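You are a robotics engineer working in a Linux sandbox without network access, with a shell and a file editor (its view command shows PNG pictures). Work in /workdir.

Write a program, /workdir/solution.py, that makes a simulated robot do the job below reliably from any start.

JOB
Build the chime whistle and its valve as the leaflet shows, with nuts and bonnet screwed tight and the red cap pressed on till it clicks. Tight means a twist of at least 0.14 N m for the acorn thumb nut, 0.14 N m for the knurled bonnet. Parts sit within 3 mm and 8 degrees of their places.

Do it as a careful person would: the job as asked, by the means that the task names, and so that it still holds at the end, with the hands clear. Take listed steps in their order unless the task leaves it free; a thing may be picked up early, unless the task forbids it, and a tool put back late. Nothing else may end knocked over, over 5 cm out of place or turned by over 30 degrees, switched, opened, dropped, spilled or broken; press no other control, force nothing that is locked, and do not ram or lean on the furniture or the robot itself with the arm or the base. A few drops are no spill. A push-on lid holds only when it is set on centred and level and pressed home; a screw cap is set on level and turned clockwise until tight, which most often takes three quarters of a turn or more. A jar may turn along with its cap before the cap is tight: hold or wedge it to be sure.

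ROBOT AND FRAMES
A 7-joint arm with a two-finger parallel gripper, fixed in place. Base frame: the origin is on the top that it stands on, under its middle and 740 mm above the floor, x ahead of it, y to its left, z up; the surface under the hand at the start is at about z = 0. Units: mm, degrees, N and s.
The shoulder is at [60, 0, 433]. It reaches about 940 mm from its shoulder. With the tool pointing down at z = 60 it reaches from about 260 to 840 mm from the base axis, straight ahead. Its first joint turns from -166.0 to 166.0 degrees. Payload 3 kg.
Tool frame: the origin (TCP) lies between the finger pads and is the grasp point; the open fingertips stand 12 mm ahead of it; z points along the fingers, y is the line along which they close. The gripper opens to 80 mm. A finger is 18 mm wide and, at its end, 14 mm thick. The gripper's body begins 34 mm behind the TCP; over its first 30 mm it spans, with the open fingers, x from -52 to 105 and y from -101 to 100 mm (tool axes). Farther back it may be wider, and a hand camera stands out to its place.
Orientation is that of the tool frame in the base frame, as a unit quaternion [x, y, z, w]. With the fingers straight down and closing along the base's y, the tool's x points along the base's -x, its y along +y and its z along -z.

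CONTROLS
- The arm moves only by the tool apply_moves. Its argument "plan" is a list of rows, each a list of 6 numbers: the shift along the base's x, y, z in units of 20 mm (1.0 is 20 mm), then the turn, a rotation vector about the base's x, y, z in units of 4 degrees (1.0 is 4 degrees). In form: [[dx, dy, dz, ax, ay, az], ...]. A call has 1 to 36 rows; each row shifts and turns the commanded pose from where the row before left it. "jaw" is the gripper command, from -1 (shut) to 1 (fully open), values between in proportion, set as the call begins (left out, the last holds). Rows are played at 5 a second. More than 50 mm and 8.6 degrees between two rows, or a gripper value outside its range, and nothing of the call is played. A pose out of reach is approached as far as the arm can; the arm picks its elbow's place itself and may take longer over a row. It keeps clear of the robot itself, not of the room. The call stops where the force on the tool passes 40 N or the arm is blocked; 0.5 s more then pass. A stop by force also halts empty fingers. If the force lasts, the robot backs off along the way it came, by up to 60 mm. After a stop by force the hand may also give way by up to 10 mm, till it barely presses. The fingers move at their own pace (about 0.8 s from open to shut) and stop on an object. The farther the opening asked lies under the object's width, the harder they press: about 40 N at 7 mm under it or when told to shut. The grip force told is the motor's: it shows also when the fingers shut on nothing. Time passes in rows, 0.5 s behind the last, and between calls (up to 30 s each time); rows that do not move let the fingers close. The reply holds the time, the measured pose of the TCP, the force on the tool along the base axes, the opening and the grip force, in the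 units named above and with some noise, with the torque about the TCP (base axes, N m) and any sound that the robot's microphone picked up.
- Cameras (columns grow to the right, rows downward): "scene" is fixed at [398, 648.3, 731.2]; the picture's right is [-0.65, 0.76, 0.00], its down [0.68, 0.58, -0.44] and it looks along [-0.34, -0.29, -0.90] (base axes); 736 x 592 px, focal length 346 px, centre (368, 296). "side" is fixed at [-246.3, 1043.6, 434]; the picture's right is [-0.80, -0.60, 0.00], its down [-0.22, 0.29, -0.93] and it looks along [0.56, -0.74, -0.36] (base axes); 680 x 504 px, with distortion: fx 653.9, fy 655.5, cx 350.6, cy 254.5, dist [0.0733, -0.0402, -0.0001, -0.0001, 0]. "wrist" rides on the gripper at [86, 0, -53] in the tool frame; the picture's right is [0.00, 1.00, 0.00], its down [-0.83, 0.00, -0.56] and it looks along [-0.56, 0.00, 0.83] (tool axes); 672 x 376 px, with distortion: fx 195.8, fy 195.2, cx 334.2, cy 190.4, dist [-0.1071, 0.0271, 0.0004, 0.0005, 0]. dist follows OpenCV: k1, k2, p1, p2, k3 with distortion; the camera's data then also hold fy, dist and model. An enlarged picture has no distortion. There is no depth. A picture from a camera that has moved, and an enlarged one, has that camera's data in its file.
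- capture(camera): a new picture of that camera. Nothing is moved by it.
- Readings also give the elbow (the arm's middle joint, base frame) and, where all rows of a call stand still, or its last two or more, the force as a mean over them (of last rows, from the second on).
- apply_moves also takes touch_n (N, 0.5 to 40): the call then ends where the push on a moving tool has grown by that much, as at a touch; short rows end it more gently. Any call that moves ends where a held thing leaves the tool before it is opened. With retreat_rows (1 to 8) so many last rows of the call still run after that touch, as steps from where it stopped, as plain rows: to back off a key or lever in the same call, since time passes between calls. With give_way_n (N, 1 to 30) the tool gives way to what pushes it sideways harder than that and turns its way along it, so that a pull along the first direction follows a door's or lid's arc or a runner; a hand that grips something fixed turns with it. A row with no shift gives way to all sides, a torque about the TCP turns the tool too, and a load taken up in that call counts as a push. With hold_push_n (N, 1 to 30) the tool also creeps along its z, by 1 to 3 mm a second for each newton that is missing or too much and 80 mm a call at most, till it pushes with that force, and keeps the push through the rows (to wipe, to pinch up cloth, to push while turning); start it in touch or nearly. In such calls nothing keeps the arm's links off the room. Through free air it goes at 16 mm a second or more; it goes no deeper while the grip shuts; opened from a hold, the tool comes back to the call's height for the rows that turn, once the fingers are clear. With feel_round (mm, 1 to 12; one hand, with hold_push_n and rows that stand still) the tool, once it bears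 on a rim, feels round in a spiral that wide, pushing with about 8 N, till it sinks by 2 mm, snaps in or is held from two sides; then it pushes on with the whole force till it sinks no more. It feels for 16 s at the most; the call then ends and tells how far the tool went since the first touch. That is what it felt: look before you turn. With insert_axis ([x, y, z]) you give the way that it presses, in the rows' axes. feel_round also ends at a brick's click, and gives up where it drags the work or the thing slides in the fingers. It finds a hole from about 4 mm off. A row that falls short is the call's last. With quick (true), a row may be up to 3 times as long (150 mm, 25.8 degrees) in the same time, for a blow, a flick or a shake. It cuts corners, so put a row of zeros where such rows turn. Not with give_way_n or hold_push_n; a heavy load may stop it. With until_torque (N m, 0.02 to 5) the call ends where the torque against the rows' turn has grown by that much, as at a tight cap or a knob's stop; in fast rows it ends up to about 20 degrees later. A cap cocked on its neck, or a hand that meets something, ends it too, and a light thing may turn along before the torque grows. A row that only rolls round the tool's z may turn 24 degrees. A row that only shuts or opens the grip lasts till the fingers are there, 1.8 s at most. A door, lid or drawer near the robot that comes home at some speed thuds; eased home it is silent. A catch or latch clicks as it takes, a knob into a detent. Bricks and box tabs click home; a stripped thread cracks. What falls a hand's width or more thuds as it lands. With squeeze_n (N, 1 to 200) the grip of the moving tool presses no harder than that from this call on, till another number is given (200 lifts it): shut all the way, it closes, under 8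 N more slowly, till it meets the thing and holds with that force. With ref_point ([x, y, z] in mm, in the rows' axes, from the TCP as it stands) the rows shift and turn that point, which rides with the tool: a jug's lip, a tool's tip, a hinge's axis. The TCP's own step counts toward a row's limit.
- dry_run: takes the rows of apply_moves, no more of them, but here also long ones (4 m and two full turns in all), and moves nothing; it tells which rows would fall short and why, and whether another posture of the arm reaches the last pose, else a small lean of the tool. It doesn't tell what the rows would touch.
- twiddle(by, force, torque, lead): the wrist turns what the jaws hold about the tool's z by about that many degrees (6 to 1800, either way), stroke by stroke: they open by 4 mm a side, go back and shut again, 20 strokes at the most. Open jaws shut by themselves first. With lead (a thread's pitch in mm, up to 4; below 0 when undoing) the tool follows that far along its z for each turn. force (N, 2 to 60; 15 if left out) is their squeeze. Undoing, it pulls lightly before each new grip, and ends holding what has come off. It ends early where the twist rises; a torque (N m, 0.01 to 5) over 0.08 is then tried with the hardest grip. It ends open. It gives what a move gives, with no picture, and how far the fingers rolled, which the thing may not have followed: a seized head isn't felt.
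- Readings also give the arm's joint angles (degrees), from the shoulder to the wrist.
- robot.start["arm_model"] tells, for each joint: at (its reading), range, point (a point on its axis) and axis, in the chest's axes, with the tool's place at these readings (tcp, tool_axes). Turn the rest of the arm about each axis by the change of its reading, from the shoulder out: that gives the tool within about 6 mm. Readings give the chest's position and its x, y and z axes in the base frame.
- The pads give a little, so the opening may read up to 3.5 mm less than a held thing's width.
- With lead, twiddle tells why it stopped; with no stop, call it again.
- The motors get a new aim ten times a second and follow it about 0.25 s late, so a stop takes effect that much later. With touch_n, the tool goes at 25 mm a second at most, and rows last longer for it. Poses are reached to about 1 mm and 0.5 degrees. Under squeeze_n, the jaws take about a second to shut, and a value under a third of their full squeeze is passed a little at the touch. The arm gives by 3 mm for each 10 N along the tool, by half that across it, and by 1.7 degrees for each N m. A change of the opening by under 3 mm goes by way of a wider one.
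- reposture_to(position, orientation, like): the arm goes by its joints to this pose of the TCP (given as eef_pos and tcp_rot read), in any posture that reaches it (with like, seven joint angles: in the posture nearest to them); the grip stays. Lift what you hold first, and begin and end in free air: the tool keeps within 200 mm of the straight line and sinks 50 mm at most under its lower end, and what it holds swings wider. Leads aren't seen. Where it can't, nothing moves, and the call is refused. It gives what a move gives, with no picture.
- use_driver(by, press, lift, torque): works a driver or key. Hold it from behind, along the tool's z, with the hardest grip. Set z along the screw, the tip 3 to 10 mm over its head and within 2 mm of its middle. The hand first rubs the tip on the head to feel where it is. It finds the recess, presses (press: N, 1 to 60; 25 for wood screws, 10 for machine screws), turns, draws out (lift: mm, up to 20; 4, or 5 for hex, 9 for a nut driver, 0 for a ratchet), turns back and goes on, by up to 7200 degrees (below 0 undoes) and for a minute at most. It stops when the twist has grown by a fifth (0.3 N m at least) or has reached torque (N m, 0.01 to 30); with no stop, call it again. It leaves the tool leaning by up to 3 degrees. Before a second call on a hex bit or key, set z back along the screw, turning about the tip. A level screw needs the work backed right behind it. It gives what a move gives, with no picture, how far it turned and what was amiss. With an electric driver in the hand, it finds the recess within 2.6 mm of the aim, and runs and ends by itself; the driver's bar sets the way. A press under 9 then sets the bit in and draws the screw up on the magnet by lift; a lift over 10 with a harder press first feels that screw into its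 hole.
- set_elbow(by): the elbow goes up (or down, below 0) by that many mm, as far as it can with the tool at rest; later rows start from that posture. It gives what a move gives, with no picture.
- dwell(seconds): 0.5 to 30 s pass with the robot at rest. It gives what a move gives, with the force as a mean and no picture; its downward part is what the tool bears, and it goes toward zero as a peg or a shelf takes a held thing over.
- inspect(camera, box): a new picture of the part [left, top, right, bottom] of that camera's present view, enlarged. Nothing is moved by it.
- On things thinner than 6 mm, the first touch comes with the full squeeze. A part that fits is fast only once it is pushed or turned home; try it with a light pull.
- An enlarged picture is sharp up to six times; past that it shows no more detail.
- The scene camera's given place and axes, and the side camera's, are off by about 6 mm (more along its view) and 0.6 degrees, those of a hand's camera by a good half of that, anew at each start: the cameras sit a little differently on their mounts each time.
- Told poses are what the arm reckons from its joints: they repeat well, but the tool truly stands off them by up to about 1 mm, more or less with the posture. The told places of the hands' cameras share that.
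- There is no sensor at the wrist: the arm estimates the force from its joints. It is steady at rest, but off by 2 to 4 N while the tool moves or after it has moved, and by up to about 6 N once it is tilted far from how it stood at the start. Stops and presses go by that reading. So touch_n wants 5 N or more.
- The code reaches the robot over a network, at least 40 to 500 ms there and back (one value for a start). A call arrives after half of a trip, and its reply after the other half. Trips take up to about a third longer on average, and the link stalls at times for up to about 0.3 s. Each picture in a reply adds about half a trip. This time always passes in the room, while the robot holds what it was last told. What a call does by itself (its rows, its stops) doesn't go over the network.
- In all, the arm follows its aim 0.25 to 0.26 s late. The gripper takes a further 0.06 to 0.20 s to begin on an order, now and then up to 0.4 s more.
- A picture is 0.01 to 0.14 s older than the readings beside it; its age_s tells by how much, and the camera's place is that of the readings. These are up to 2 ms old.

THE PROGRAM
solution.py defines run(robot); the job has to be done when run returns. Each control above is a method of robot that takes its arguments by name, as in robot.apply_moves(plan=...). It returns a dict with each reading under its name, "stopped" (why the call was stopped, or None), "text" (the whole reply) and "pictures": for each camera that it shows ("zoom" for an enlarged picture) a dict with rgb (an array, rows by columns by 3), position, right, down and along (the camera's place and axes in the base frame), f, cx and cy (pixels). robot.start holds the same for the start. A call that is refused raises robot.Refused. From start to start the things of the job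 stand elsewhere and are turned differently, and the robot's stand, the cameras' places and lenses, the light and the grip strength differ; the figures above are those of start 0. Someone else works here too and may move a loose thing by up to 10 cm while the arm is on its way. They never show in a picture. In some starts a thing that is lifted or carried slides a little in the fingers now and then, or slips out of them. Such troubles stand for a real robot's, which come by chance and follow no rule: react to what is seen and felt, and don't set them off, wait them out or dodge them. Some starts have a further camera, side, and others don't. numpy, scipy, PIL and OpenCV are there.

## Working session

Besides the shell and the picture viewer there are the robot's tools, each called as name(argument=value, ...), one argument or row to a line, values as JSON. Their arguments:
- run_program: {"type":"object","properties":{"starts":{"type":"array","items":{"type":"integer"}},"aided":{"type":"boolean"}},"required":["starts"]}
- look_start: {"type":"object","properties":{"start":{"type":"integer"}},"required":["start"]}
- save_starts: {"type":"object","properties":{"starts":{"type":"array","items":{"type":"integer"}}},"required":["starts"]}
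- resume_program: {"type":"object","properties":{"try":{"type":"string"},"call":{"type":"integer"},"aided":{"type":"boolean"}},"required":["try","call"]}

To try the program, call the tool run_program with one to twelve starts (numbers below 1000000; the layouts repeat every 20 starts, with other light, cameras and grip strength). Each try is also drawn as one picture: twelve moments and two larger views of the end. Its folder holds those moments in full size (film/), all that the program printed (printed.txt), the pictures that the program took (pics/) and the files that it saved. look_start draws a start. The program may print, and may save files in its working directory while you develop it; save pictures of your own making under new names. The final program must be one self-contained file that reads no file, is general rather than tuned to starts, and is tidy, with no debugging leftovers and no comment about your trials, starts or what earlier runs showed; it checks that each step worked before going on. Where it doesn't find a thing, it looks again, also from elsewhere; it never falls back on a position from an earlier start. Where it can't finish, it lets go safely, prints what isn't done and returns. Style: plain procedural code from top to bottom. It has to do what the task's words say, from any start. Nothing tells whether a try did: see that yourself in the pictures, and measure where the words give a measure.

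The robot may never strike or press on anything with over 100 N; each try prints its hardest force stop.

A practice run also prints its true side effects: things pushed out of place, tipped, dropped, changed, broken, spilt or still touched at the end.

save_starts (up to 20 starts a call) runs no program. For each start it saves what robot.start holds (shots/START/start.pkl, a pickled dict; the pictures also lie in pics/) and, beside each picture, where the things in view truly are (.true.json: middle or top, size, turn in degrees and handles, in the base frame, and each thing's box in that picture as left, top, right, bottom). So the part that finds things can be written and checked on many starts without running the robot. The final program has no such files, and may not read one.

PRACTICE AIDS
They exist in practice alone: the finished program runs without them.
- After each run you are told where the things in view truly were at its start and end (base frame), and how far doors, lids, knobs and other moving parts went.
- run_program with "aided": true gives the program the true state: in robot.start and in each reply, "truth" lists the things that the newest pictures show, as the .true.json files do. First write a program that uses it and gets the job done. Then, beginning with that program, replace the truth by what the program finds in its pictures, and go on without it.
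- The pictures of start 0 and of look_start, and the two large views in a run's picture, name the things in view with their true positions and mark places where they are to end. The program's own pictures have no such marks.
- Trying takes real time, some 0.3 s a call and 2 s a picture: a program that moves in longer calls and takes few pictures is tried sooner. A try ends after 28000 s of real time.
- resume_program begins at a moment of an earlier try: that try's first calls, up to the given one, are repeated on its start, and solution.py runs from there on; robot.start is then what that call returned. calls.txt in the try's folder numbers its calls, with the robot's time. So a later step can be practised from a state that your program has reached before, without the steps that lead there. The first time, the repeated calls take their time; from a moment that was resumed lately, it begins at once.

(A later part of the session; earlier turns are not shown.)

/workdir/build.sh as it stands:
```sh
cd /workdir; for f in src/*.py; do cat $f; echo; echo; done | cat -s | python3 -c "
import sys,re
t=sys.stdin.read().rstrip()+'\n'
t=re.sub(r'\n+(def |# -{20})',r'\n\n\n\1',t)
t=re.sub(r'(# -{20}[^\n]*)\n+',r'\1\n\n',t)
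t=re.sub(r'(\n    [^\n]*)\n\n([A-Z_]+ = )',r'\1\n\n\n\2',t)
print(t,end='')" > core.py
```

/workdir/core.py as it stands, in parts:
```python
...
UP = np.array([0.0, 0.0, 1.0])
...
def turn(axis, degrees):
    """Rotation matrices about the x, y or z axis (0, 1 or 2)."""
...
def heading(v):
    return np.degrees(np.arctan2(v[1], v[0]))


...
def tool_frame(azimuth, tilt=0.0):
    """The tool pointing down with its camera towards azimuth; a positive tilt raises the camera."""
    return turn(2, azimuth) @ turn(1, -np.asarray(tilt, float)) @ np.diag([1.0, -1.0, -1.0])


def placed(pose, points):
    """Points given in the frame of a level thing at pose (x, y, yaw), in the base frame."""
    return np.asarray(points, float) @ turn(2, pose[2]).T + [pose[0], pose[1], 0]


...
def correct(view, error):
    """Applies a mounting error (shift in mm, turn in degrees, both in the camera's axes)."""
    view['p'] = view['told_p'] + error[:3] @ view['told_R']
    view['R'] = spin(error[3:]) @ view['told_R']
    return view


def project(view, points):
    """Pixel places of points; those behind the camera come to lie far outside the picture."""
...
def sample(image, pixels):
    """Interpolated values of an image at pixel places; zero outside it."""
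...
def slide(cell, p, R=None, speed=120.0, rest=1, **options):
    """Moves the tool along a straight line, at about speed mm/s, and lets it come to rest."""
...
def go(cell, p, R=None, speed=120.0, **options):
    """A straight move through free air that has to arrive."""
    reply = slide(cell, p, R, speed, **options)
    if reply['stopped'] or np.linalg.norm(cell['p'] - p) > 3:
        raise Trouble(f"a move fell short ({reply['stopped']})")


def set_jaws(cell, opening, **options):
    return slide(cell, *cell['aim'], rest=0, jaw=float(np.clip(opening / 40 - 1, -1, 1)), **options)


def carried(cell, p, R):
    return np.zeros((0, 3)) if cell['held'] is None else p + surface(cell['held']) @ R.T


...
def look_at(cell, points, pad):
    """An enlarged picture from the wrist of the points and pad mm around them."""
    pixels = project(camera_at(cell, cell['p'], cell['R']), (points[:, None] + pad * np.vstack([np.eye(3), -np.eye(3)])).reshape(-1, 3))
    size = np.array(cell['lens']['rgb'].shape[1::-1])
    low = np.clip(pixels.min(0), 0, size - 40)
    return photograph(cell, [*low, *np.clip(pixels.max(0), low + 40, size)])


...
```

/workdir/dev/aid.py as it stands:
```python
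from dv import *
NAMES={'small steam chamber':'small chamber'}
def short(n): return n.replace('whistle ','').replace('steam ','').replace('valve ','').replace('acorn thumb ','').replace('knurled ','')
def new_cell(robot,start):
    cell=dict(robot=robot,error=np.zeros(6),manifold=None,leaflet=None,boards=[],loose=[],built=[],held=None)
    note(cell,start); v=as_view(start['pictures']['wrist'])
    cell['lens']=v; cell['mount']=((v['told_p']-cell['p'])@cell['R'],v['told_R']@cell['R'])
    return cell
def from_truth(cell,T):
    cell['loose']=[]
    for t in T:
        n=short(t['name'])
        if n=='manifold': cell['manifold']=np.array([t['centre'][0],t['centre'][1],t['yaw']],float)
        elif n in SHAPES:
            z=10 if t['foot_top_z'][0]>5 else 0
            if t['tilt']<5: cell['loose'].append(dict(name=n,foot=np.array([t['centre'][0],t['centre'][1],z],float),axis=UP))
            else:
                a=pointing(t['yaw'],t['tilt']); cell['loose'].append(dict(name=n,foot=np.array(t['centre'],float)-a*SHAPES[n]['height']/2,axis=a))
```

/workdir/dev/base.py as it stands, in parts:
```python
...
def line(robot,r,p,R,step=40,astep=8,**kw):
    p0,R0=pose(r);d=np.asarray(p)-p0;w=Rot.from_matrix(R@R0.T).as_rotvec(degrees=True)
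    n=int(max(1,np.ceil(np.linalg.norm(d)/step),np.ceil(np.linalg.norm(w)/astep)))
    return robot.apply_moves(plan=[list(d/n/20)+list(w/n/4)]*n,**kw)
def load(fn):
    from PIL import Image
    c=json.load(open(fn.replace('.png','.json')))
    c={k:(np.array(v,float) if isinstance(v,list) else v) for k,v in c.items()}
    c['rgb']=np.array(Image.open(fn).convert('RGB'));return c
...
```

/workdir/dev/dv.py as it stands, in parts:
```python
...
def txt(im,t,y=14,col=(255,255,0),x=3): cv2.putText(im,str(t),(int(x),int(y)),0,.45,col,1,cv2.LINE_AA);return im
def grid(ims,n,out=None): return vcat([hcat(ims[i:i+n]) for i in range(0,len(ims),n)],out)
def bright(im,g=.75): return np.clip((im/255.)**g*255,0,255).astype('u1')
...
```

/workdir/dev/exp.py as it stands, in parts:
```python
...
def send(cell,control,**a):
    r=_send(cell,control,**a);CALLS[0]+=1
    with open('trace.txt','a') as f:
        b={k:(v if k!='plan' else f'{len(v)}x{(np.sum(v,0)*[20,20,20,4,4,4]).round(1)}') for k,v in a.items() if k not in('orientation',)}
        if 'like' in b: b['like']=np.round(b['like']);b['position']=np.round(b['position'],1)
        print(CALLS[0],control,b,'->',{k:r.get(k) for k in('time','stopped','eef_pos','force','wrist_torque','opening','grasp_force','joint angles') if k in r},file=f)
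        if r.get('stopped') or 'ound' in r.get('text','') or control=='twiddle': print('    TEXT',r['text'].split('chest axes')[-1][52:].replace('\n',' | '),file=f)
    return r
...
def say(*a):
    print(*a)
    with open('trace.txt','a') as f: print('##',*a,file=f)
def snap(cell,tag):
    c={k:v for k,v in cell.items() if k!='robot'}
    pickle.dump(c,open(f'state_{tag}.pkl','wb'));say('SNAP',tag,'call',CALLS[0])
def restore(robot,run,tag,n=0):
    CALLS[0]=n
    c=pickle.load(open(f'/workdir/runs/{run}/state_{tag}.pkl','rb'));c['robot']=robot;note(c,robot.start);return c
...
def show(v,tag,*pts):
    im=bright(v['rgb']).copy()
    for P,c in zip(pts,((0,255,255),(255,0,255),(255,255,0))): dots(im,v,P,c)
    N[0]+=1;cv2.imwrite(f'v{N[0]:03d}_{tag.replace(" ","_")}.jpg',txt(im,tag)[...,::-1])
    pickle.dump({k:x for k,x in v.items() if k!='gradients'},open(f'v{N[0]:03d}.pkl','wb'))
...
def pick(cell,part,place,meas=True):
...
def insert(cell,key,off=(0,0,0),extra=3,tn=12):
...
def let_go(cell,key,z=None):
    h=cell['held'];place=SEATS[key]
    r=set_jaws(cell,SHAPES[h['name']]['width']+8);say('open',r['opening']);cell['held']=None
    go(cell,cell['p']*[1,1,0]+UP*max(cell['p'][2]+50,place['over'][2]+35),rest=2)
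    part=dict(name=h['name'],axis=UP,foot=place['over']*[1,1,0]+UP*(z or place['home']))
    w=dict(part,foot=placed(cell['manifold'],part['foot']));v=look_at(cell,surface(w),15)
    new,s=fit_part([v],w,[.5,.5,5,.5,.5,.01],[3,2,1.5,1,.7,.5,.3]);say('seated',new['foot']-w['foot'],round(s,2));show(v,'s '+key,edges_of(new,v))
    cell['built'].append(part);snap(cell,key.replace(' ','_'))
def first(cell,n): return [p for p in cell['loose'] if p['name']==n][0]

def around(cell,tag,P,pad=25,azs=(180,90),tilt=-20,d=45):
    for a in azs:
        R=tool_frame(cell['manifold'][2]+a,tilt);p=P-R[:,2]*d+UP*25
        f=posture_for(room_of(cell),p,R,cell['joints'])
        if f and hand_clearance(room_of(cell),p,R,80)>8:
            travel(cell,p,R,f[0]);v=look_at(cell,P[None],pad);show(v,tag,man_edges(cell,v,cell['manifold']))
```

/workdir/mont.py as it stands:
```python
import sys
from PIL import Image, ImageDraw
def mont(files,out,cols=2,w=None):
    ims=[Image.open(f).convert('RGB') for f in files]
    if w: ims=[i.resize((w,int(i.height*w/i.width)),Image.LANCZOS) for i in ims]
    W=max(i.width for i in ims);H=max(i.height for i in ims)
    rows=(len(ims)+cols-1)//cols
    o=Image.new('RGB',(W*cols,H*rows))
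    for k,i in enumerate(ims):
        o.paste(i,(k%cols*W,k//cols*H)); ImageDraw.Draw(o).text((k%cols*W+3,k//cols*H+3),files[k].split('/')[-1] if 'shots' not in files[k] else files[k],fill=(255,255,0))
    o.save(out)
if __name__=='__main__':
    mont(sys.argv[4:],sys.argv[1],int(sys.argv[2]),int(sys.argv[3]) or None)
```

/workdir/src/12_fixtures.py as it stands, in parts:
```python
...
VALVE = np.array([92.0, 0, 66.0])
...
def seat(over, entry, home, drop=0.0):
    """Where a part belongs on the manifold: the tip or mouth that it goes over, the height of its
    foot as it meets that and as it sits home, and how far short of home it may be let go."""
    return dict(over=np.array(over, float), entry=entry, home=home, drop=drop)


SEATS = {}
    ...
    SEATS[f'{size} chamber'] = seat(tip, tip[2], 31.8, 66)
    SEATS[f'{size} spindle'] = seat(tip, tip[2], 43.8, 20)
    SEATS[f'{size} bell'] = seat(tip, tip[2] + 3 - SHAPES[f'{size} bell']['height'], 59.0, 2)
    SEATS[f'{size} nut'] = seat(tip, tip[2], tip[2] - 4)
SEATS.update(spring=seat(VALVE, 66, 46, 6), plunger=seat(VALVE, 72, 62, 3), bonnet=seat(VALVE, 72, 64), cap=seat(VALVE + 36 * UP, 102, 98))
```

View /tmp/a.png

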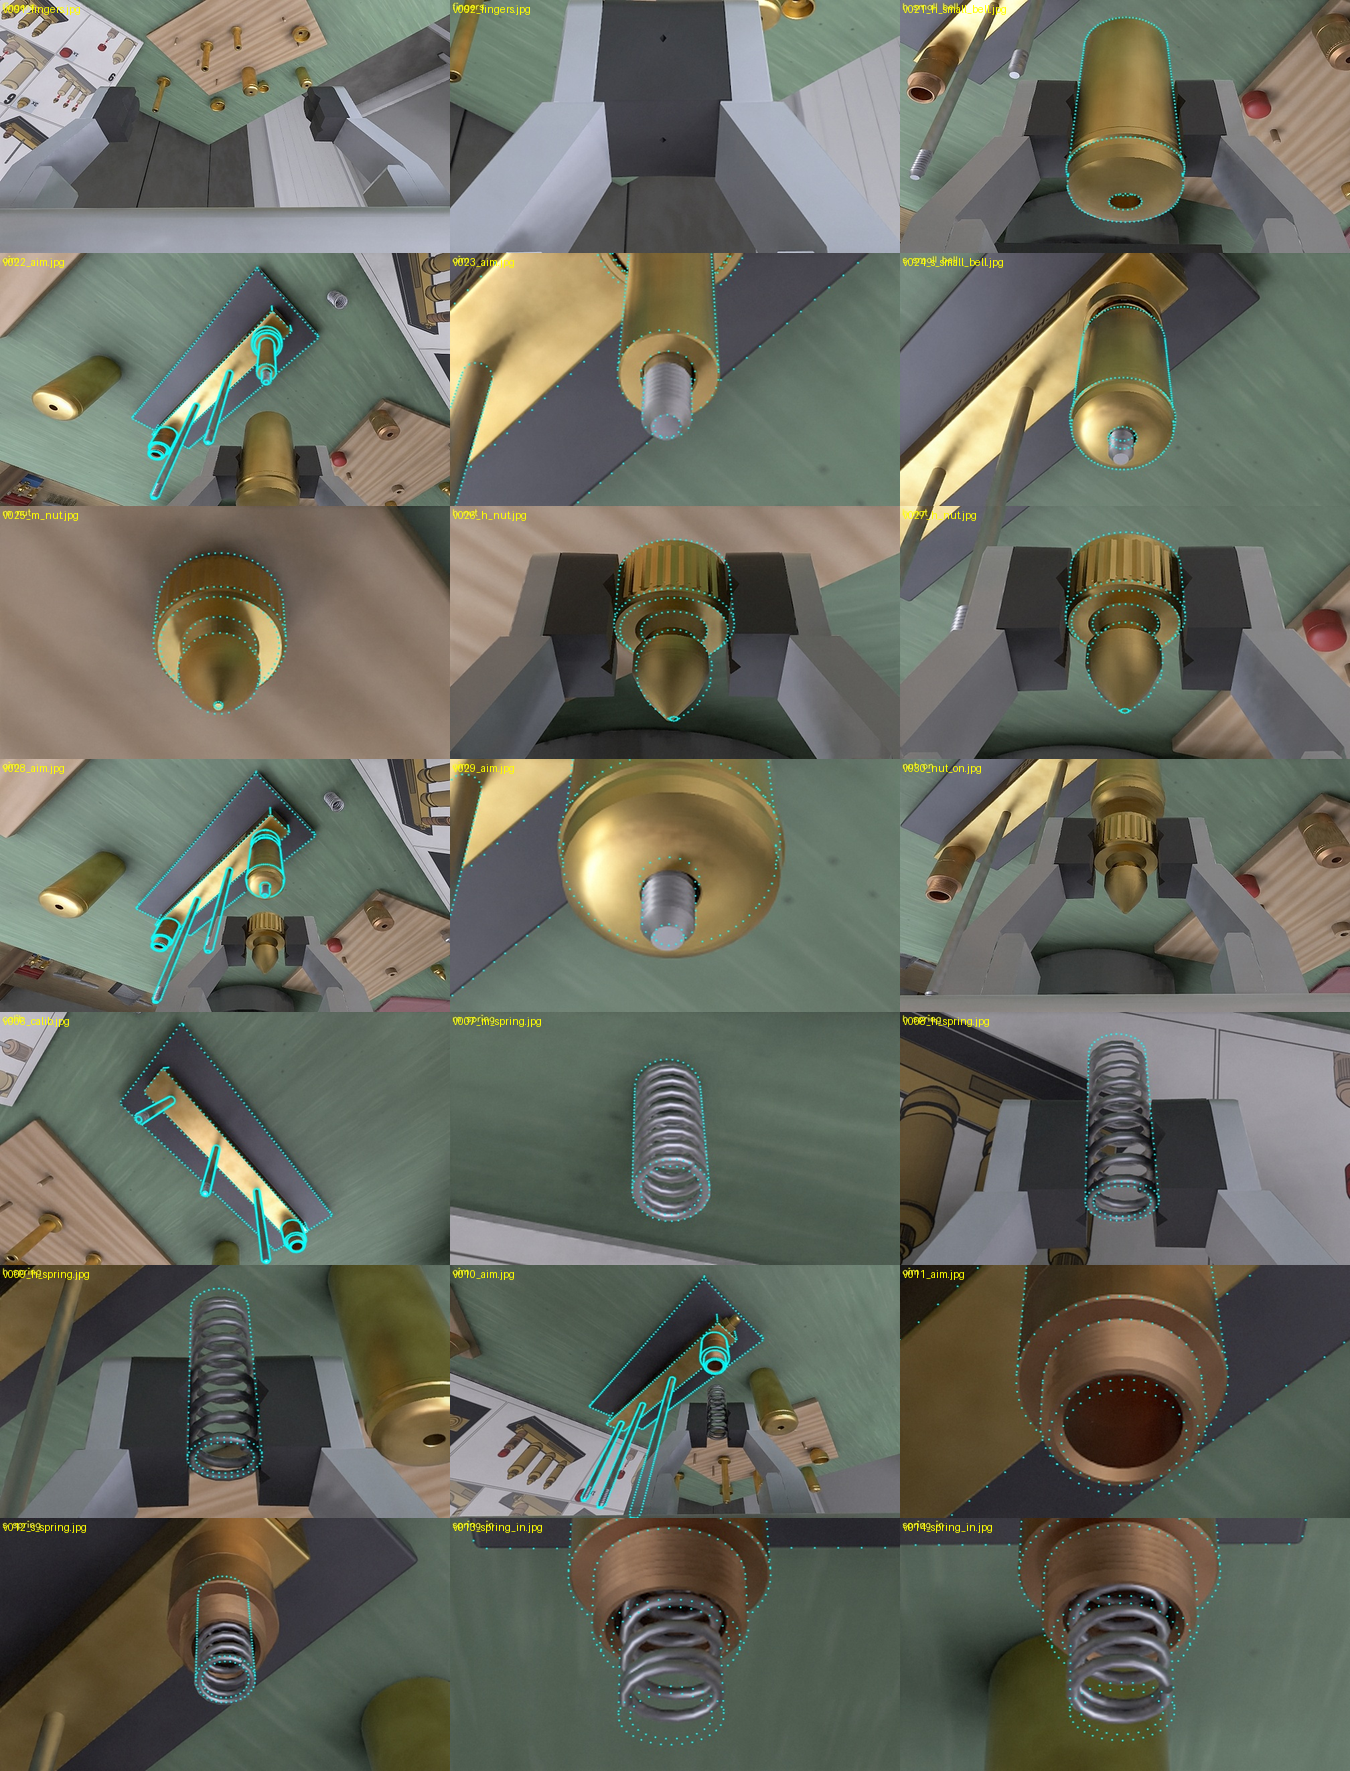

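```bash
cd /workdir/dev; cat > t4.py <<'E'
from aid import *
def V(run,n,err=None):
    v=pickle.load(open(f'/workdir/runs/{run}/v{n:03d}.pkl','rb'))
    return v if err is None else correct(v,err)
def ERR(run): return pickle.load(open(f'/workdir/runs/{run}/state_cal.pkl','rb'))['error']
def face(v,x,ys,zs,S=14):
    p,R,o=v['tool'];Y,Z=np.meshgrid(np.arange(*ys,1/S),np.arange(zs[1],zs[0],-1/S))
    im=bright(sample(v['rgb'],project(v,p+np.dstack([Y*0+x,Y,Z])@R.T)),.55).copy();g=im.copy()
    for y in range(ys[0],ys[1]):
        if y%5==0: cv2.line(g,((y-ys[0])*S,0),((y-ys[0])*S,9999),(255,255,0),1);txt(im,y,12,x=(y-ys[0])*S);txt(g,y,12,x=(y-ys[0])*S)
    for z in range(zs[0],zs[1]):
        if z%4==0: cv2.line(g,(0,(zs[1]-z)*S),(9999,(zs[1]-z)*S),(255,255,0),1);txt(im,z,(zs[1]-z)*S);txt(g,z,(zs[1]-z)*S)
    return cv2.addWeighted(im,.7,g,.3,0)
if __name__=='__main__':
  ims=[]
  for run in ('008_start32','008_start52'):
    a,b=V(run,1,ERR(run)),V(run,2,ERR(run));print(a['tool'][2],b['tool'][2])
    ims+=[face(a,9,(-60,-34),(-20,17)),face(b,9,(-22,22),(-20,17)),face(a,9,(34,60),(-20,17))]
  grid(ims,3,'/tmp/a.png')
E
python3 t4.py
```

```text
80.0 0.0
80.0 0.0
```

View /tmp/a.png

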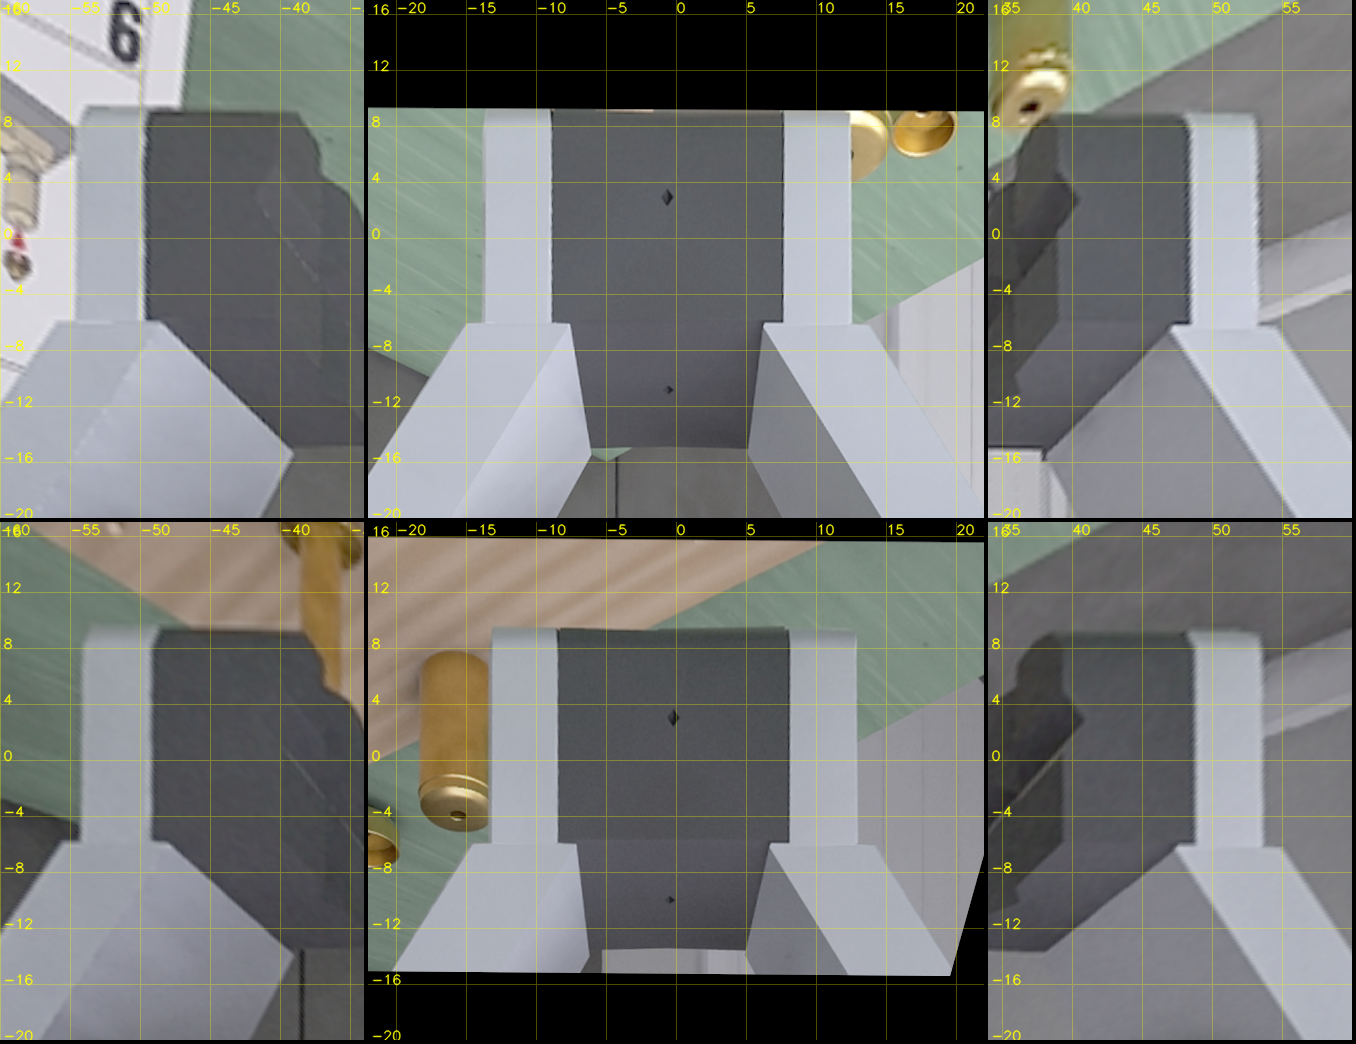

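```bash
cd /workdir; python3 - <<'E'
s=open('src/12_fixtures.py').read()
s=s.replace("43.8, 20)","44.2, 20)").replace("59.0, 2)","61.2, 2)").replace("spring=seat(VALVE, 66, 46, 6), plunger=seat(VALVE, 72, 62, 3)","spring=seat(VALVE, 64, 44, 10), plunger=seat(VALVE + 9 * UP, 74, 65, 0)")
open('src/12_fixtures.py','w').write(s)
E
sh build.sh; cat > solution.py <<'E'
import sys; sys.path.insert(0,'/workdir/dev')
from exp import *
def run(robot):
    s=int(os.getcwd().split('start')[-1]);t=robot.start['time']
    if s==32 and t<140:
        cell=restore(robot,'008_start32','above_small_bell',82);p0,R=pickle.load(open('/workdir/runs/008_start32/state_above_small_bell.pkl','rb'))['aim'];cell['aim']=p0,R
        for d in [(x,0) for x in (-3,-2.25,-1.5,-.75,0,.75,1.5,2.25,3)]+[(0,y) for y in(-2,-1,1,2)]:
            p=p0+R@[*d,0];go(cell,p,R,rest=1);r=slide(cell,p-10*UP,R,speed=20,touch_n=15,rest=0)
            say(d,((cell['p']-p0)@R).round(1),bool(r['stopped']),np.array(r['force'])@R);go(cell,p,R,speed=30,rest=0)
    elif s==32:
        cell=restore(robot,'008_start32','nut_on',110)
        for k in range(3):
            r=send(cell,'twiddle',by=720,force=25,torque=0.2,lead=1.0);say('tw',r['eef_pos'],r['time'],r['text'].split('chest axes')[-1][52:],r['joint angles'][6])
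            if r['stopped']: break
        go(cell,cell['p']+30*UP);show(look_at(cell,placed(cell['manifold'],[[-92,0,112]]),22),'nut')
    else:
        cell=restore(robot,'008_start52','spring2',50);cell['built'][0]['foot'][2]=44
        V=placed(cell['manifold'],VALVE)
        pick(cell,first(cell,'plunger'),SEATS['plunger']);insert(cell,'plunger',tn=6);let_go(cell,'plunger')
        set_jaws(cell,70);around(cell,'plunger in',V+20*UP,30,(270,),-30,60);snap(cell,'plunger2')
        SEATS['bonnet']=seat(VALVE+43*UP,109,60)
        pick(cell,first(cell,'bonnet'),SEATS['bonnet']);insert(cell,'bonnet',tn=7,extra=0);snap(cell,'bonnet_on')
        show(look_at(cell,carried(cell,cell['p'],cell['R']),20),'bonnet on')
E
```

```text
(no output)
```

resume_program(
  try="008_start32",
  call=82,
)

```text
start 32: the program ran to its end; ended at 175 s after 39 calls; force stops 0; side effects: cw bell small is still touched; picture: runs/009_start32/film.png
truly, at the start (base frame, mm): whistle manifold middle [424.0, 34.0, 70.0], turned 137.0 degrees; small steam chamber middle [779.0, 256.0, 11.0], turned 126.0 degrees; small whistle spindle middle [615.0, 187.0, 39.0], turned -26.0 degrees; small whistle bell middle [740.0, 341.0, 23.0], turned -129.0 degrees; middle steam chamber middle [617.0, 309.0, 21.0], turned 55.0 degrees; middle whistle spindle middle [653.0, 128.0, 45.0], turned -42.0 degrees; middle whistle bell middle [732.0, 218.0, 39.0], turned 148.0 degrees; large steam chamber middle [846.0, 147.0, 11.0], turned 128.0 degrees; large whistle spindle middle [769.0, 20.0, 42.0], turned 59.0 degrees; large whistle bell middle [431.0, 167.0, 36.0], turned -99.0 degrees; valve spring middle [523.0, -93.0, 15.0], turned 117.0 degrees; valve plunger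 middle [322.0, -313.0, 32.0], turned -44.0 degrees; acorn thumb nut middle [143.0, -285.0, 23.0], turned -137.0 degrees; acorn thumb nut middle [331.0, -392.0, 13.0], turned -30.0 degrees; acorn thumb nut middle [196.0, -376.0, 13.0], turned 1.0 degrees; knurled bonnet middle [374.0, -184.0, 27.0], turned 13.0 degrees
truly, at the end (base frame, mm): whistle manifold middle [424.0, 34.0, 70.0], turned 137.0 degrees; small steam chamber middle [492.0, -29.0, 43.0], turned 128.0 degrees; small whistle spindle middle [491.0, -29.0, 73.0], turned -37.0 degrees; small whistle bell middle [492.0, -32.0, 97.0], turned -142.0 degrees; middle steam chamber middle [617.0, 309.0, 21.0], turned 55.0 degrees; middle whistle spindle middle [653.0, 128.0, 45.0], turned -43.0 degrees; middle whistle bell middle [732.0, 218.0, 39.0], turned 148.0 degrees; large steam chamber middle [846.0, 147.0, 11.0], turned 128.0 degrees; large whistle spindle middle [769.0, 20.0, 42.0], turned 59.0 degrees; large whistle bell middle [431.0, 167.0, 36.0], turned -99.0 degrees; valve spring middle [523.0, -93.0, 15.0], turned 117.0 degrees; valve plunger middle [322.0, -313.0, 32.0], turned -44.0 degrees; acorn thumb nut middle [143.0, -285.0, 23.0], turned -137.0 degrees; acorn thumb nut middle [331.0, -392.0, 13.0], turned -30.0 degrees; acorn thumb nut middle [196.0, -376.0, 13.0], turned 1.0 degrees; knurled bonnet middle [374.0, -184.0, 27.0], turned 13.0 degrees
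(-3, 0) [-2.1 -0.7  9.5] False [ 0.53 -0.88  0.4 ]
(-2.25, 0) [-1.9 -0.8  9. ] False [ 0.75 -1.68  0.3 ]
(-1.5, 0) [-1.5 -0.4  9.9] False [-0.48 -0.62  0.4 ]
(-0.75, 0) [-1.1 -0.5  4.6] True [-0.92  0.37  1.2 ]
(0, 0) [-0.7 -0.6  3.9] True [-2.53  0.92 -0.81]
(0.75, 0) [-0.3  0.2  2.9] True [-3.5  -0.01 -1.71]
(1.5, 0) [-0.  -0.5  3.2] True [-2.01  0.14 -0.01]
(2.25, 0) [ 0.7 -0.5  2.4] True [-4.    0.18 -1.61]
(3, 0) [ 3.2 -0.3  1.5] True [-0.41  0.19  0.1 ]
(0, -2) [-1.  -1.2  4.4] True [-1.63  0.75  1.1 ]
(0, -1) [-0.9 -0.6  3.8] True [-0.23  0.89  1.5 ]
(0, 1) [-0.5  0.5  3.2] True [-1.91  0.34 -1.1 ]
(0, 2) [-0.1  0.8  2.7] True [-0.92 -2.53 -0.21]
```

resume_program(
  try="008_start32",
  call=110,
)

```text
start 32: the program ran to its end; ended at 305 s after 5 calls; force stops 0; side effects: none; picture: runs/010_start32/film.png
truly, at the start (base frame, mm): whistle manifold middle [424.0, 34.0, 70.0], turned 137.0 degrees; small steam chamber middle [779.0, 256.0, 11.0], turned 126.0 degrees; small whistle spindle middle [615.0, 187.0, 39.0], turned -26.0 degrees; small whistle bell middle [740.0, 341.0, 23.0], turned -129.0 degrees; middle steam chamber middle [617.0, 309.0, 21.0], turned 55.0 degrees; middle whistle spindle middle [653.0, 128.0, 45.0], turned -42.0 degrees; middle whistle bell middle [732.0, 218.0, 39.0], turned 148.0 degrees; large steam chamber middle [846.0, 147.0, 11.0], turned 128.0 degrees; large whistle spindle middle [769.0, 20.0, 42.0], turned 59.0 degrees; large whistle bell middle [431.0, 167.0, 36.0], turned -99.0 degrees; valve spring middle [523.0, -93.0, 15.0], turned 117.0 degrees; valve plunger middle [322.0, -313.0, 32.0], turned -44.0 degrees; acorn thumb nut middle [143.0, -285.0, 23.0], turned -137.0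 degrees; acorn thumb nut middle [331.0, -392.0, 13.0], turned -30.0 degrees; acorn thumb nut middle [196.0, -376.0, 13.0], turned 1.0 degrees; knurled bonnet middle [374.0, -184.0, 27.0], turned 13.0 degrees
truly, at the end (base frame, mm): whistle manifold middle [424.0, 34.0, 70.0], turned 137.0 degrees; small steam chamber middle [491.0, -29.0, 43.0], turned 127.0 degrees; small whistle spindle middle [491.0, -29.0, 72.0], turned -38.0 degrees; small whistle bell middle [491.0, -29.0, 83.0], turned 90.0 degrees; middle steam chamber middle [617.0, 309.0, 21.0], turned 55.0 degrees; middle whistle spindle middle [653.0, 128.0, 45.0], turned -43.0 degrees; middle whistle bell middle [732.0, 218.0, 39.0], turned 148.0 degrees; large steam chamber middle [846.0, 147.0, 11.0], turned 128.0 degrees; large whistle spindle middle [769.0, 20.0, 42.0], turned 59.0 degrees; large whistle bell middle [431.0, 167.0, 36.0], turned -99.0 degrees; valve spring middle [523.0, -93.0, 15.0], turned 117.0 degrees; valve plunger middle [322.0, -313.0, 32.0], turned -44.0 degrees; acorn thumb nut middle [491.0, -29.0, 118.0], turned -69.0 degrees; acorn thumb nut middle [331.0, -392.0, 13.0], turned -30.0 degrees; acorn thumb nut middle [196.0, -376.0, 13.0], turned 1.0 degrees; knurled bonnet middle [374.0, -184.0, 27.0], turned 13.0 degrees
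tw [492.0, -28.9, 121.7] 203.1 ]
fingers rolled: 720.0
strokes: 5 -23.5
tw [491.5, -29.1, 118.9] 253.3 ]
fingers rolled: 720.0
strokes: 6 -14.6
tw [491.3, -29.0, 118.5] 302.8 ]
fingers rolled: 720.0
strokes: 6 -11.9
```

resume_program(
  try="008_start52",
  call=50,
)

```text
start 52: the program ran to its end; ended at 148 s after 49 calls; force stops 0; side effects: cw bonnet is still touched; picture: runs/011_start52/film.png
truly, at the start (base frame, mm): whistle manifold middle [424.0, 34.0, 70.0], turned 137.0 degrees; small steam chamber middle [779.0, 256.0, 11.0], turned 126.0 degrees; small whistle spindle middle [615.0, 187.0, 39.0], turned -26.0 degrees; small whistle bell middle [740.0, 341.0, 23.0], turned -130.0 degrees; middle steam chamber middle [617.0, 309.0, 21.0], turned 55.0 degrees; middle whistle spindle middle [653.0, 128.0, 45.0], turned -43.0 degrees; middle whistle bell middle [732.0, 217.0, 39.0], turned 148.0 degrees; large steam chamber middle [846.0, 147.0, 11.0], turned 128.0 degrees; large whistle spindle middle [769.0, 20.0, 42.0], turned 59.0 degrees; large whistle bell middle [431.0, 167.0, 36.0], turned -99.0 degrees; valve spring middle [523.0, -93.0, 15.0], turned 117.0 degrees; valve plunger middle [322.0, -313.0, 32.0], turned -44.0 degrees; acorn thumb nut middle [143.0, -285.0, 23.0], turned -137.0 degrees; acorn thumb nut middle [331.0, -392.0, 13.0], turned -30.0 degrees; acorn thumb nut middle [195.0, -376.0, 13.0], turned 1.0 degrees; knurled bonnet middle [374.0, -184.0, 27.0], turned 13.0 degrees
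truly, at the end (base frame, mm): whistle manifold middle [424.0, 34.0, 70.0], turned 137.0 degrees; small steam chamber middle [779.0, 256.0, 11.0], turned 126.0 degrees; small whistle spindle middle [615.0, 187.0, 39.0], turned -26.0 degrees; small whistle bell middle [740.0, 341.0, 23.0], turned -130.0 degrees; middle steam chamber middle [617.0, 309.0, 21.0], turned 55.0 degrees; middle whistle spindle middle [653.0, 128.0, 45.0], turned -43.0 degrees; middle whistle bell middle [732.0, 217.0, 39.0], turned 148.0 degrees; large steam chamber middle [846.0, 147.0, 11.0], turned 128.0 degrees; large whistle spindle middle [769.0, 20.0, 42.0], turned 59.0 degrees; large whistle bell middle [431.0, 167.0, 36.0], turned -99.0 degrees; valve spring middle [357.0, 97.0, 59.0], turned 148.0 degrees; valve plunger middle [357.0, 96.0, 88.0], turned 3.0 degrees; acorn thumb nut middle [143.0, -285.0, 23.0], turned -137.0 degrees; acorn thumb nut middle [331.0, -392.0, 13.0], turned -30.0 degrees; acorn thumb nut middle [195.0, -376.0, 13.0], turned 1.0 degrees; knurled bonnet middle [357.0, 97.0, 77.0], turned 44.0 degrees
plan plunger (np.int64(0), 33, 0) 1.3
measure plunger [ 0.63 -1.12 -0.01] 0.72
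at [0.07 0.62 0.01] None
grip 5.5 24.0 [1.8, 0.3, 1.3]
inhand [-0.94 -0.56 -0.19] [ 0.  0. -0.] 0.51
placing 224.99999999999997 0
inhand [ 0.02 -0.11 -0.01] [ 0.  0. -0.] 0.53
aim [-0.18 -0.55 -0.21] 0.77 [0.05 0.06 0.05 0.14]
above [-0.72  0.04 78.61]
SNAP above_plunger call 70
down [ 0.58  0.64 66.11] goal 62 True [1.1, -0.9, 2.6]
open 14.4
seated [ 0.13 -0.44 -1.19] 0.69
SNAP plunger call 74
SNAP plunger2 call 78
plan bonnet (np.int64(0), 25, 0) 1.0
measure bonnet [ 0.18 -0.79  0.13] 0.85
at [ 0.32 -0.41 -0.03] None
grip 25.7 23.8 [1.5, -0.1, 0.4]
inhand [-1.02 -0.52 -0.03] [-0. -0.  0.] 0.79
placing 149.99999999999997 0.0
inhand [-0.12 -0.01  0.17] [-0. -0.  0.] 0.81
aim [-0.32 -0.52  0.01] 0.76 [0.07 0.06 0.06 0.2 ]
above [  0.43  -0.21 113.28]
SNAP above_bonnet call 97
down [ 0.03  0.09 60.38] goal 60.0 False [1.3, 1.4, 2.3]
SNAP bonnet_on call 98
```

```bash
cd /workdir/runs; cut -c1-600 010_start32/trace.txt; tail -4 011_start52/trace.txt | cut -c1-400; python3 ../mont.py /tmp/a.png 3 450 010_start32/v*.jpg 011_start52/v*.jpg
```

```text
111 twiddle {'by': 720, 'force': 25, 'torque': 0.2, 'lead': 1.0} -> {'time': 203.1, 'stopped': None, 'eef_pos': [492.0, -28.9, 121.7], 'force': [-0.8, 0.0, -1.1], 'wrist_torque': [0.08, -0.13, -0.11], 'opening': 30.8, 'grasp_force': 0.1, 'joint angles': [10.3, 23.3, -9.7, 146.7, 23.8, 11.1, -23.5]}
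    TEXT ] | fingers rolled: 720.0 | strokes: 5
## tw [492.0, -28.9, 121.7] 203.1 ]
fingers rolled: 720.0
strokes: 5 -23.5
112 twiddle {'by': 720, 'force': 25, 'torque': 0.2, 'lead': 1.0} -> {'time': 253.3, 'stopped': None, 'eef_pos': [491.5, -29.1, 118.9], 'force': [-1.1, -1.5, -0.2], 'wrist_torque': [0.17, -0.27, -0.07], 'opening': 30.8, 'grasp_force': 0.0, 'joint angles': [1.3, 23.3, -3.1, 147.2, 12.0, 9.7, -14.6]}
    TEXT ] | fingers rolled: 720.0 | strokes: 6
## tw [491.5, -29.1, 118.9] 253.3 ]
fingers rolled: 720.0
strokes: 6 -14.6
113 twiddle {'by': 720, 'force': 25, 'torque': 0.2, 'lead': 1.0} -> {'time': 302.8, 'stopped': None, 'eef_pos': [491.3, -29.0, 118.5], 'force': [-0.6, -1.5, -0.1], 'wrist_torque': [0.2, -0.13, 0.11], 'opening': 30.7, 'grasp_force': 0.1, 'joint angles': [-2.1, 23.3, -0.6, 147.3, 8.5, 9.3, -11.9]}
    TEXT ] | fingers rolled: 720.0 | strokes: 6
## tw [491.3, -29.0, 118.5] 302.8 ]
fingers rolled: 720.0
strokes: 6 -11.9
114 apply_moves {'plan': '3x[ 0.  0. 30.  0.  0.  0.]'} -> {'time': 304.2, 'stopped': None, 'eef_pos': [491.7, -29.1, 148.8], 'force': [-0.7, -2.2, -0.8], 'wrist_torque': [0.24, -0.15, 0.0], 'opening': 30.7, 'grasp_force': 0.1, 'joint angles': [-1.0, 17.5, -2.0, 148.9, 7.4, 13.5, -10.9]}
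115 inspect {'camera': 'wrist', 'box': [296, 192, 365, 248]} -> {'stopped': None}
98 apply_moves {'plan': '12x[  0.   0. -53.   0.   0.   0.]', 'touch_n': 7} -> {'time': 147.3, 'stopped': None, 'eef_pos': [357.3, 95.0, 85.6], 'force': [1.3, 1.4, 2.3], 'wrist_torque': [0.08, 0.19, 0.28], 'opening': 25.7, 'grasp_force': 24.0, 'joint angles': [17.6, 25.0, -0.8, 165.0, -3.1, -10.2, -86.9]}
## down [ 0.03  0.09 60.38] goal 60.0 False [1.3, 1.4, 2.3]
## SNAP bonnet_on call 98
99 inspect {'camera': 'wrist', 'box': [260, 196, 410, 369]} -> {'stopped': None}
```

View /tmp/a.png

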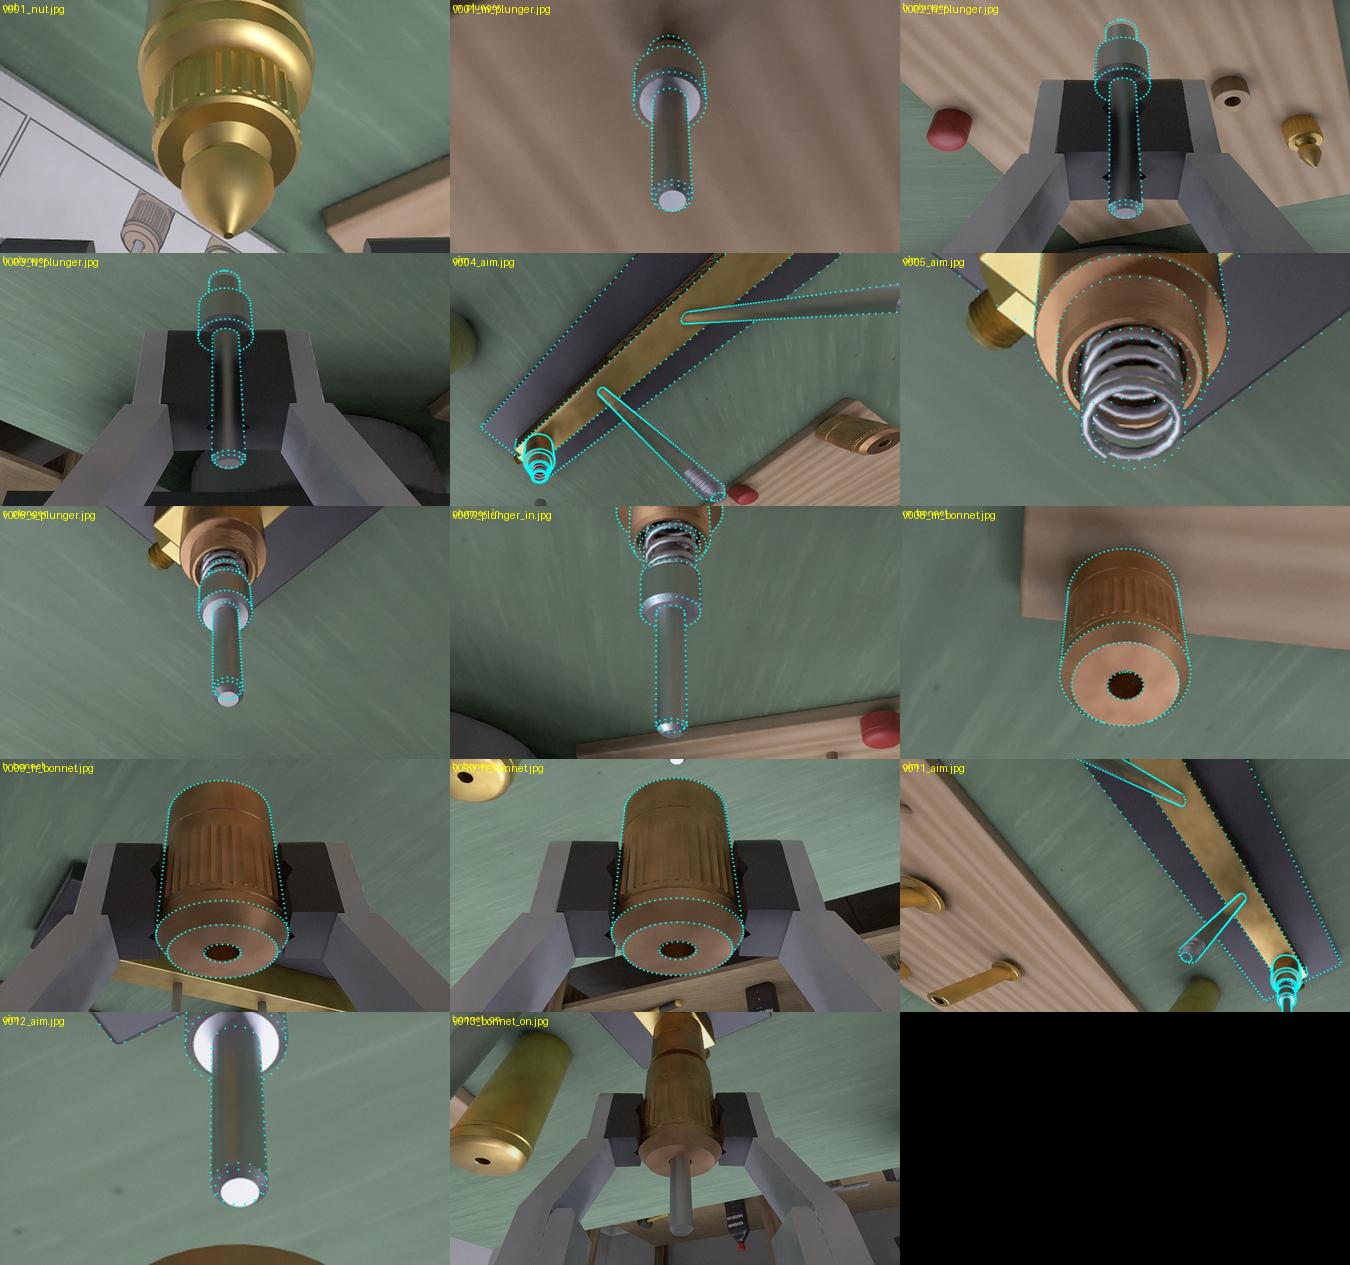

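```bash
cd /workdir; cat >> dev/exp.py <<'E'
def roll(cell,deg,dz=0,rate=24,rest=1,**o):
    p,R=cell['aim'];n=int(np.ceil(abs(deg)/rate))
    row=np.concatenate([R[:,2]*dz/20,R[:,2]*deg/4])/n
    r=send(cell,'apply_moves',plan=[row.tolist()]*n+[[0.]*6]*rest,**o)
    if not r['stopped']: cell['aim']=p+R[:,2]*dz,R@turn(2,deg)
    return r
def rep(tag,cell,r): say(tag,'az',round(heading(cell['R'][:,0]),1),cell['p'],'F',r['force'],'T',r['wrist_torque'][2],'o',r['opening'],'q57',r['joint angles'][4::2],'t',r['time'],r['stopped'],[r[k] for k in r if 'ound' in k or 'allow' in k])
E
cat > solution.py <<'E'
import sys; sys.path.insert(0,'/workdir/dev')
from exp import *
def run(robot):
    s=int(os.getcwd().split('start')[-1]);t=robot.start['time']
    if s==32:
        cell=restore(robot,'008_start32','nut_on',113)
        R=tool_frame(heading(cell['R'][:,0]));p=cell['p']+UP*2.5
        go(cell,p,R);rep('free',cell,roll(cell,-40));rep('free',cell,roll(cell,-100));rep('free',cell,roll(cell,10,rate=5))
        rep('grip',cell,set_jaws(cell,0))
        for k in range(22):
            r=roll(cell,10,rate=5,until_torque=.3);rep(k,cell,r)
            if r['stopped']: break
        rep('open',cell,set_jaws(cell,30))
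    else:
        cell=restore(robot,'011_start52','bonnet_on',99);p,R=pickle.load(open('/workdir/runs/011_start52/state_bonnet_on.pkl','rb'))['aim'];cell['aim']=p,R
        for k in range(2): rep('down',cell,slide(cell,p-8*UP,R,speed=10,touch_n=8+4*k))
        for k in range(14):
            r=roll(cell,45 if k==0 else 90,.3,rate=15,until_torque=.25);rep(k,cell,r)
            if r['stopped']: break
            set_jaws(cell,35);roll(cell,-90,rest=0);set_jaws(cell,0)
        rep('open',cell,set_jaws(cell,36));cell['held']=None
        go(cell,cell['p']+50*UP,rest=2);show(look_at(cell,placed(cell['manifold'],[[92,0,80]]),36),'bonnet');snap(cell,'bonnet')
E
```

```text
(no output)
```

resume_program(
  try="010_start32",
  call=113,
)

```text
start 32: the program ran to its end; ended at 349 s after 28 calls; force stops 0; side effects: none; picture: runs/012_start32/film.png
truly, at the start (base frame, mm): whistle manifold middle [424.0, 34.0, 70.0], turned 137.0 degrees; small steam chamber middle [779.0, 256.0, 11.0], turned 126.0 degrees; small whistle spindle middle [615.0, 187.0, 39.0], turned -26.0 degrees; small whistle bell middle [740.0, 341.0, 23.0], turned -129.0 degrees; middle steam chamber middle [617.0, 309.0, 21.0], turned 55.0 degrees; middle whistle spindle middle [653.0, 128.0, 45.0], turned -42.0 degrees; middle whistle bell middle [732.0, 218.0, 39.0], turned 148.0 degrees; large steam chamber middle [846.0, 147.0, 11.0], turned 128.0 degrees; large whistle spindle middle [769.0, 20.0, 42.0], turned 59.0 degrees; large whistle bell middle [431.0, 167.0, 36.0], turned -99.0 degrees; valve spring middle [523.0, -93.0, 15.0], turned 117.0 degrees; valve plunger middle [322.0, -313.0, 32.0], turned -44.0 degrees; acorn thumb nut middle [143.0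, -285.0, 23.0], turned -137.0 degrees; acorn thumb nut middle [331.0, -392.0, 13.0], turned -30.0 degrees; acorn thumb nut middle [196.0, -376.0, 13.0], turned 1.0 degrees; knurled bonnet middle [374.0, -184.0, 27.0], turned 13.0 degrees
truly, at the end (base frame, mm): whistle manifold middle [424.0, 34.0, 70.0], turned 137.0 degrees; small steam chamber middle [491.0, -29.0, 42.0], turned 125.0 degrees; small whistle spindle middle [491.0, -29.0, 72.0], turned -42.0 degrees; small whistle bell middle [491.0, -29.0, 83.0], turned 85.0 degrees; middle steam chamber middle [617.0, 309.0, 21.0], turned 55.0 degrees; middle whistle spindle middle [653.0, 128.0, 45.0], turned -43.0 degrees; middle whistle bell middle [732.0, 218.0, 39.0], turned 148.0 degrees; large steam chamber middle [846.0, 147.0, 11.0], turned 128.0 degrees; large whistle spindle middle [769.0, 20.0, 42.0], turned 59.0 degrees; large whistle bell middle [431.0, 167.0, 36.0], turned -99.0 degrees; valve spring middle [523.0, -93.0, 15.0], turned 117.0 degrees; valve plunger middle [322.0, -313.0, 32.0], turned -44.0 degrees; acorn thumb nut middle [491.0, -29.0, 118.0], turned -94.0 degrees; acorn thumb nut middle [331.0, -392.0, 13.0], turned -30.0 degrees; acorn thumb nut middle [196.0, -376.0, 13.0], turned 1.0 degrees; knurled bonnet middle [374.0, -184.0, 27.0], turned 13.0 degrees
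120.6] F [-0.6, -1.3, 0.2] T 0.15 o 18.8 q57 [-30.2, -92.6] t 312.8 None [[280.0, -140.0]]
2 az -78.8 [491.5 -29.3 120.6] F [-0.5, -1.1, 0.0] T 0.05 o 19.1 q57 [-27.3, -84.9] t 314.7 None [[270.0, -150.0]]
3 az -88.7 [491.3 -29.1 120.6] F [-1.0, -1.6, 0.6] T 0.01 o 19.3 q57 [-24.2, -77.3] t 316.0 None [[260.0, -160.0]]
4 az -99.0 [491.3 -28.8 120.5] F [-0.5, -1.2, -0.7] T 0.13 o 19.0 q57 [-21.2, -69.1] t 317.9 None [[250.0, -170.0]]
5 az -108.8 [491.3 -28.9 120.5] F [-0.1, -1.9, 0.4] T 0.09 o 18.7 q57 [-18.1, -61.6] t 319.6 None [[240.0, -180.0]]
6 az -118.8 [491.1 -29.2 120.5] F [-1.0, -0.7, 0.7] T 0.14 o 19.0 q57 [-15.3, -53.6] t 321.0 None [[230.0, -190.0]]
7 az -128.6 [491.3 -28.7 120.5] F [-1.9, -2.2, -0.2] T 0.14 o 19.2 q57 [-12.0, -46.2] t 322.5 None [[220.0, -200.0]]
8 az -138.9 [491.2 -28.8 120.4] F [0.0, 0.1, -0.2] T 0.08 o 19.2 q57 [-8.5, -38.6] t 324.3 None [[210.0, -210.0]]
9 az -148.9 [491.1 -29.  120.4] F [-4.2, -0.9, -0.3] T 0.12 o 19.0 q57 [-5.1, -31.2] t 326.1 None [[200.0, -220.0]]
10 az -158.6 [491.6 -28.7 120.4] F [1.0, -0.1, -1.1] T 0.18 o 18.6 q57 [-1.7, -24.0] t 327.9 None [[190.0, -230.0]]
11 az -168.9 [491.4 -28.8 120.4] F [0.0, -1.8, 0.6] T 0.11 o 19.0 q57 [1.7, -16.3] t 330.1 None [[180.0, -240.0]]
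12 az -178.9 [491.2 -28.8 120.7] F [-1.7, 0.3, 0.5] T 0.1 o 19.3 q57 [5.1, -8.8] t 332.0 None [[170.0, -250.0]]
13 az 171.2 [491.1 -28.8 121.1] F [-1.4, -0.6, -1.0] T -0.02 o 19.0 q57 [8.4, -1.3] t 333.8 None [[160.0, -260.0]]
14 az 161.1 [491.1 -28.6 121.3] F [-1.1, -1.2, 0.3] T 0.11 o 18.7 q57 [11.7, 6.4] t 335.2 None [[150.0, -270.0]]
15 az 151.3 [491.6 -28.8 121.3] F [-0.5, -1.3, -0.3] T 0.15 o 18.7 q57 [14.9, 13.7] t 336.6 None [[140.0, -280.0]]
16 az 141.3 [491.3 -28.6 121.3] F [0.0, -0.2, -0.1] T 0.19 o 19.0 q57 [18.2, 21.4] t 338.4 None [[130.0, -290.0]]
17 az 131.3 [491.4 -28.6 121.3] F [-1.2, 1.3, -0.8] T 0.08 o 19.1 q57 [21.3, 29.0] t 339.8 None [[120.0, -300.0]]
18 az 121.3 [491.5 -28.6 121.3] F [-1.3, -2.0, -1.0] T 0.04 o 19.0 q57 [24.4, 36.7] t 341.6 None [[110.0, -310.0]]
19 az 111.2 [491.6 -28.7 121.3] F [-0.8, -1.3, -0.3] T -0.01 o 18.6 q57 [27.4, 44.6] t 343.5 None [[100.0, -320.0]]
20 az 101.1 [491.6 -28.7 121.3] F [-1.1, -1.3, 0.3] T 0.2 o 18.8 q57 [30.3, 52.6] t 345.3 None [[90.0, -330.0]]
21 az 91.1 [491.6 -28.7 121.3] F [-0.9, -1.4, -0.5] T 0.14 o 19.1 q57 [33.1, 60.4] t 347.1 None [[80.0, -340.0]]
open az 91.1 [491.8 -28.8 120.5] F [-1.1, -1.2, -1.8] T 0.04 o 30.1 q57 [33.1, 60.4] t 349.0 None [[80.0, -340.0]]
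```

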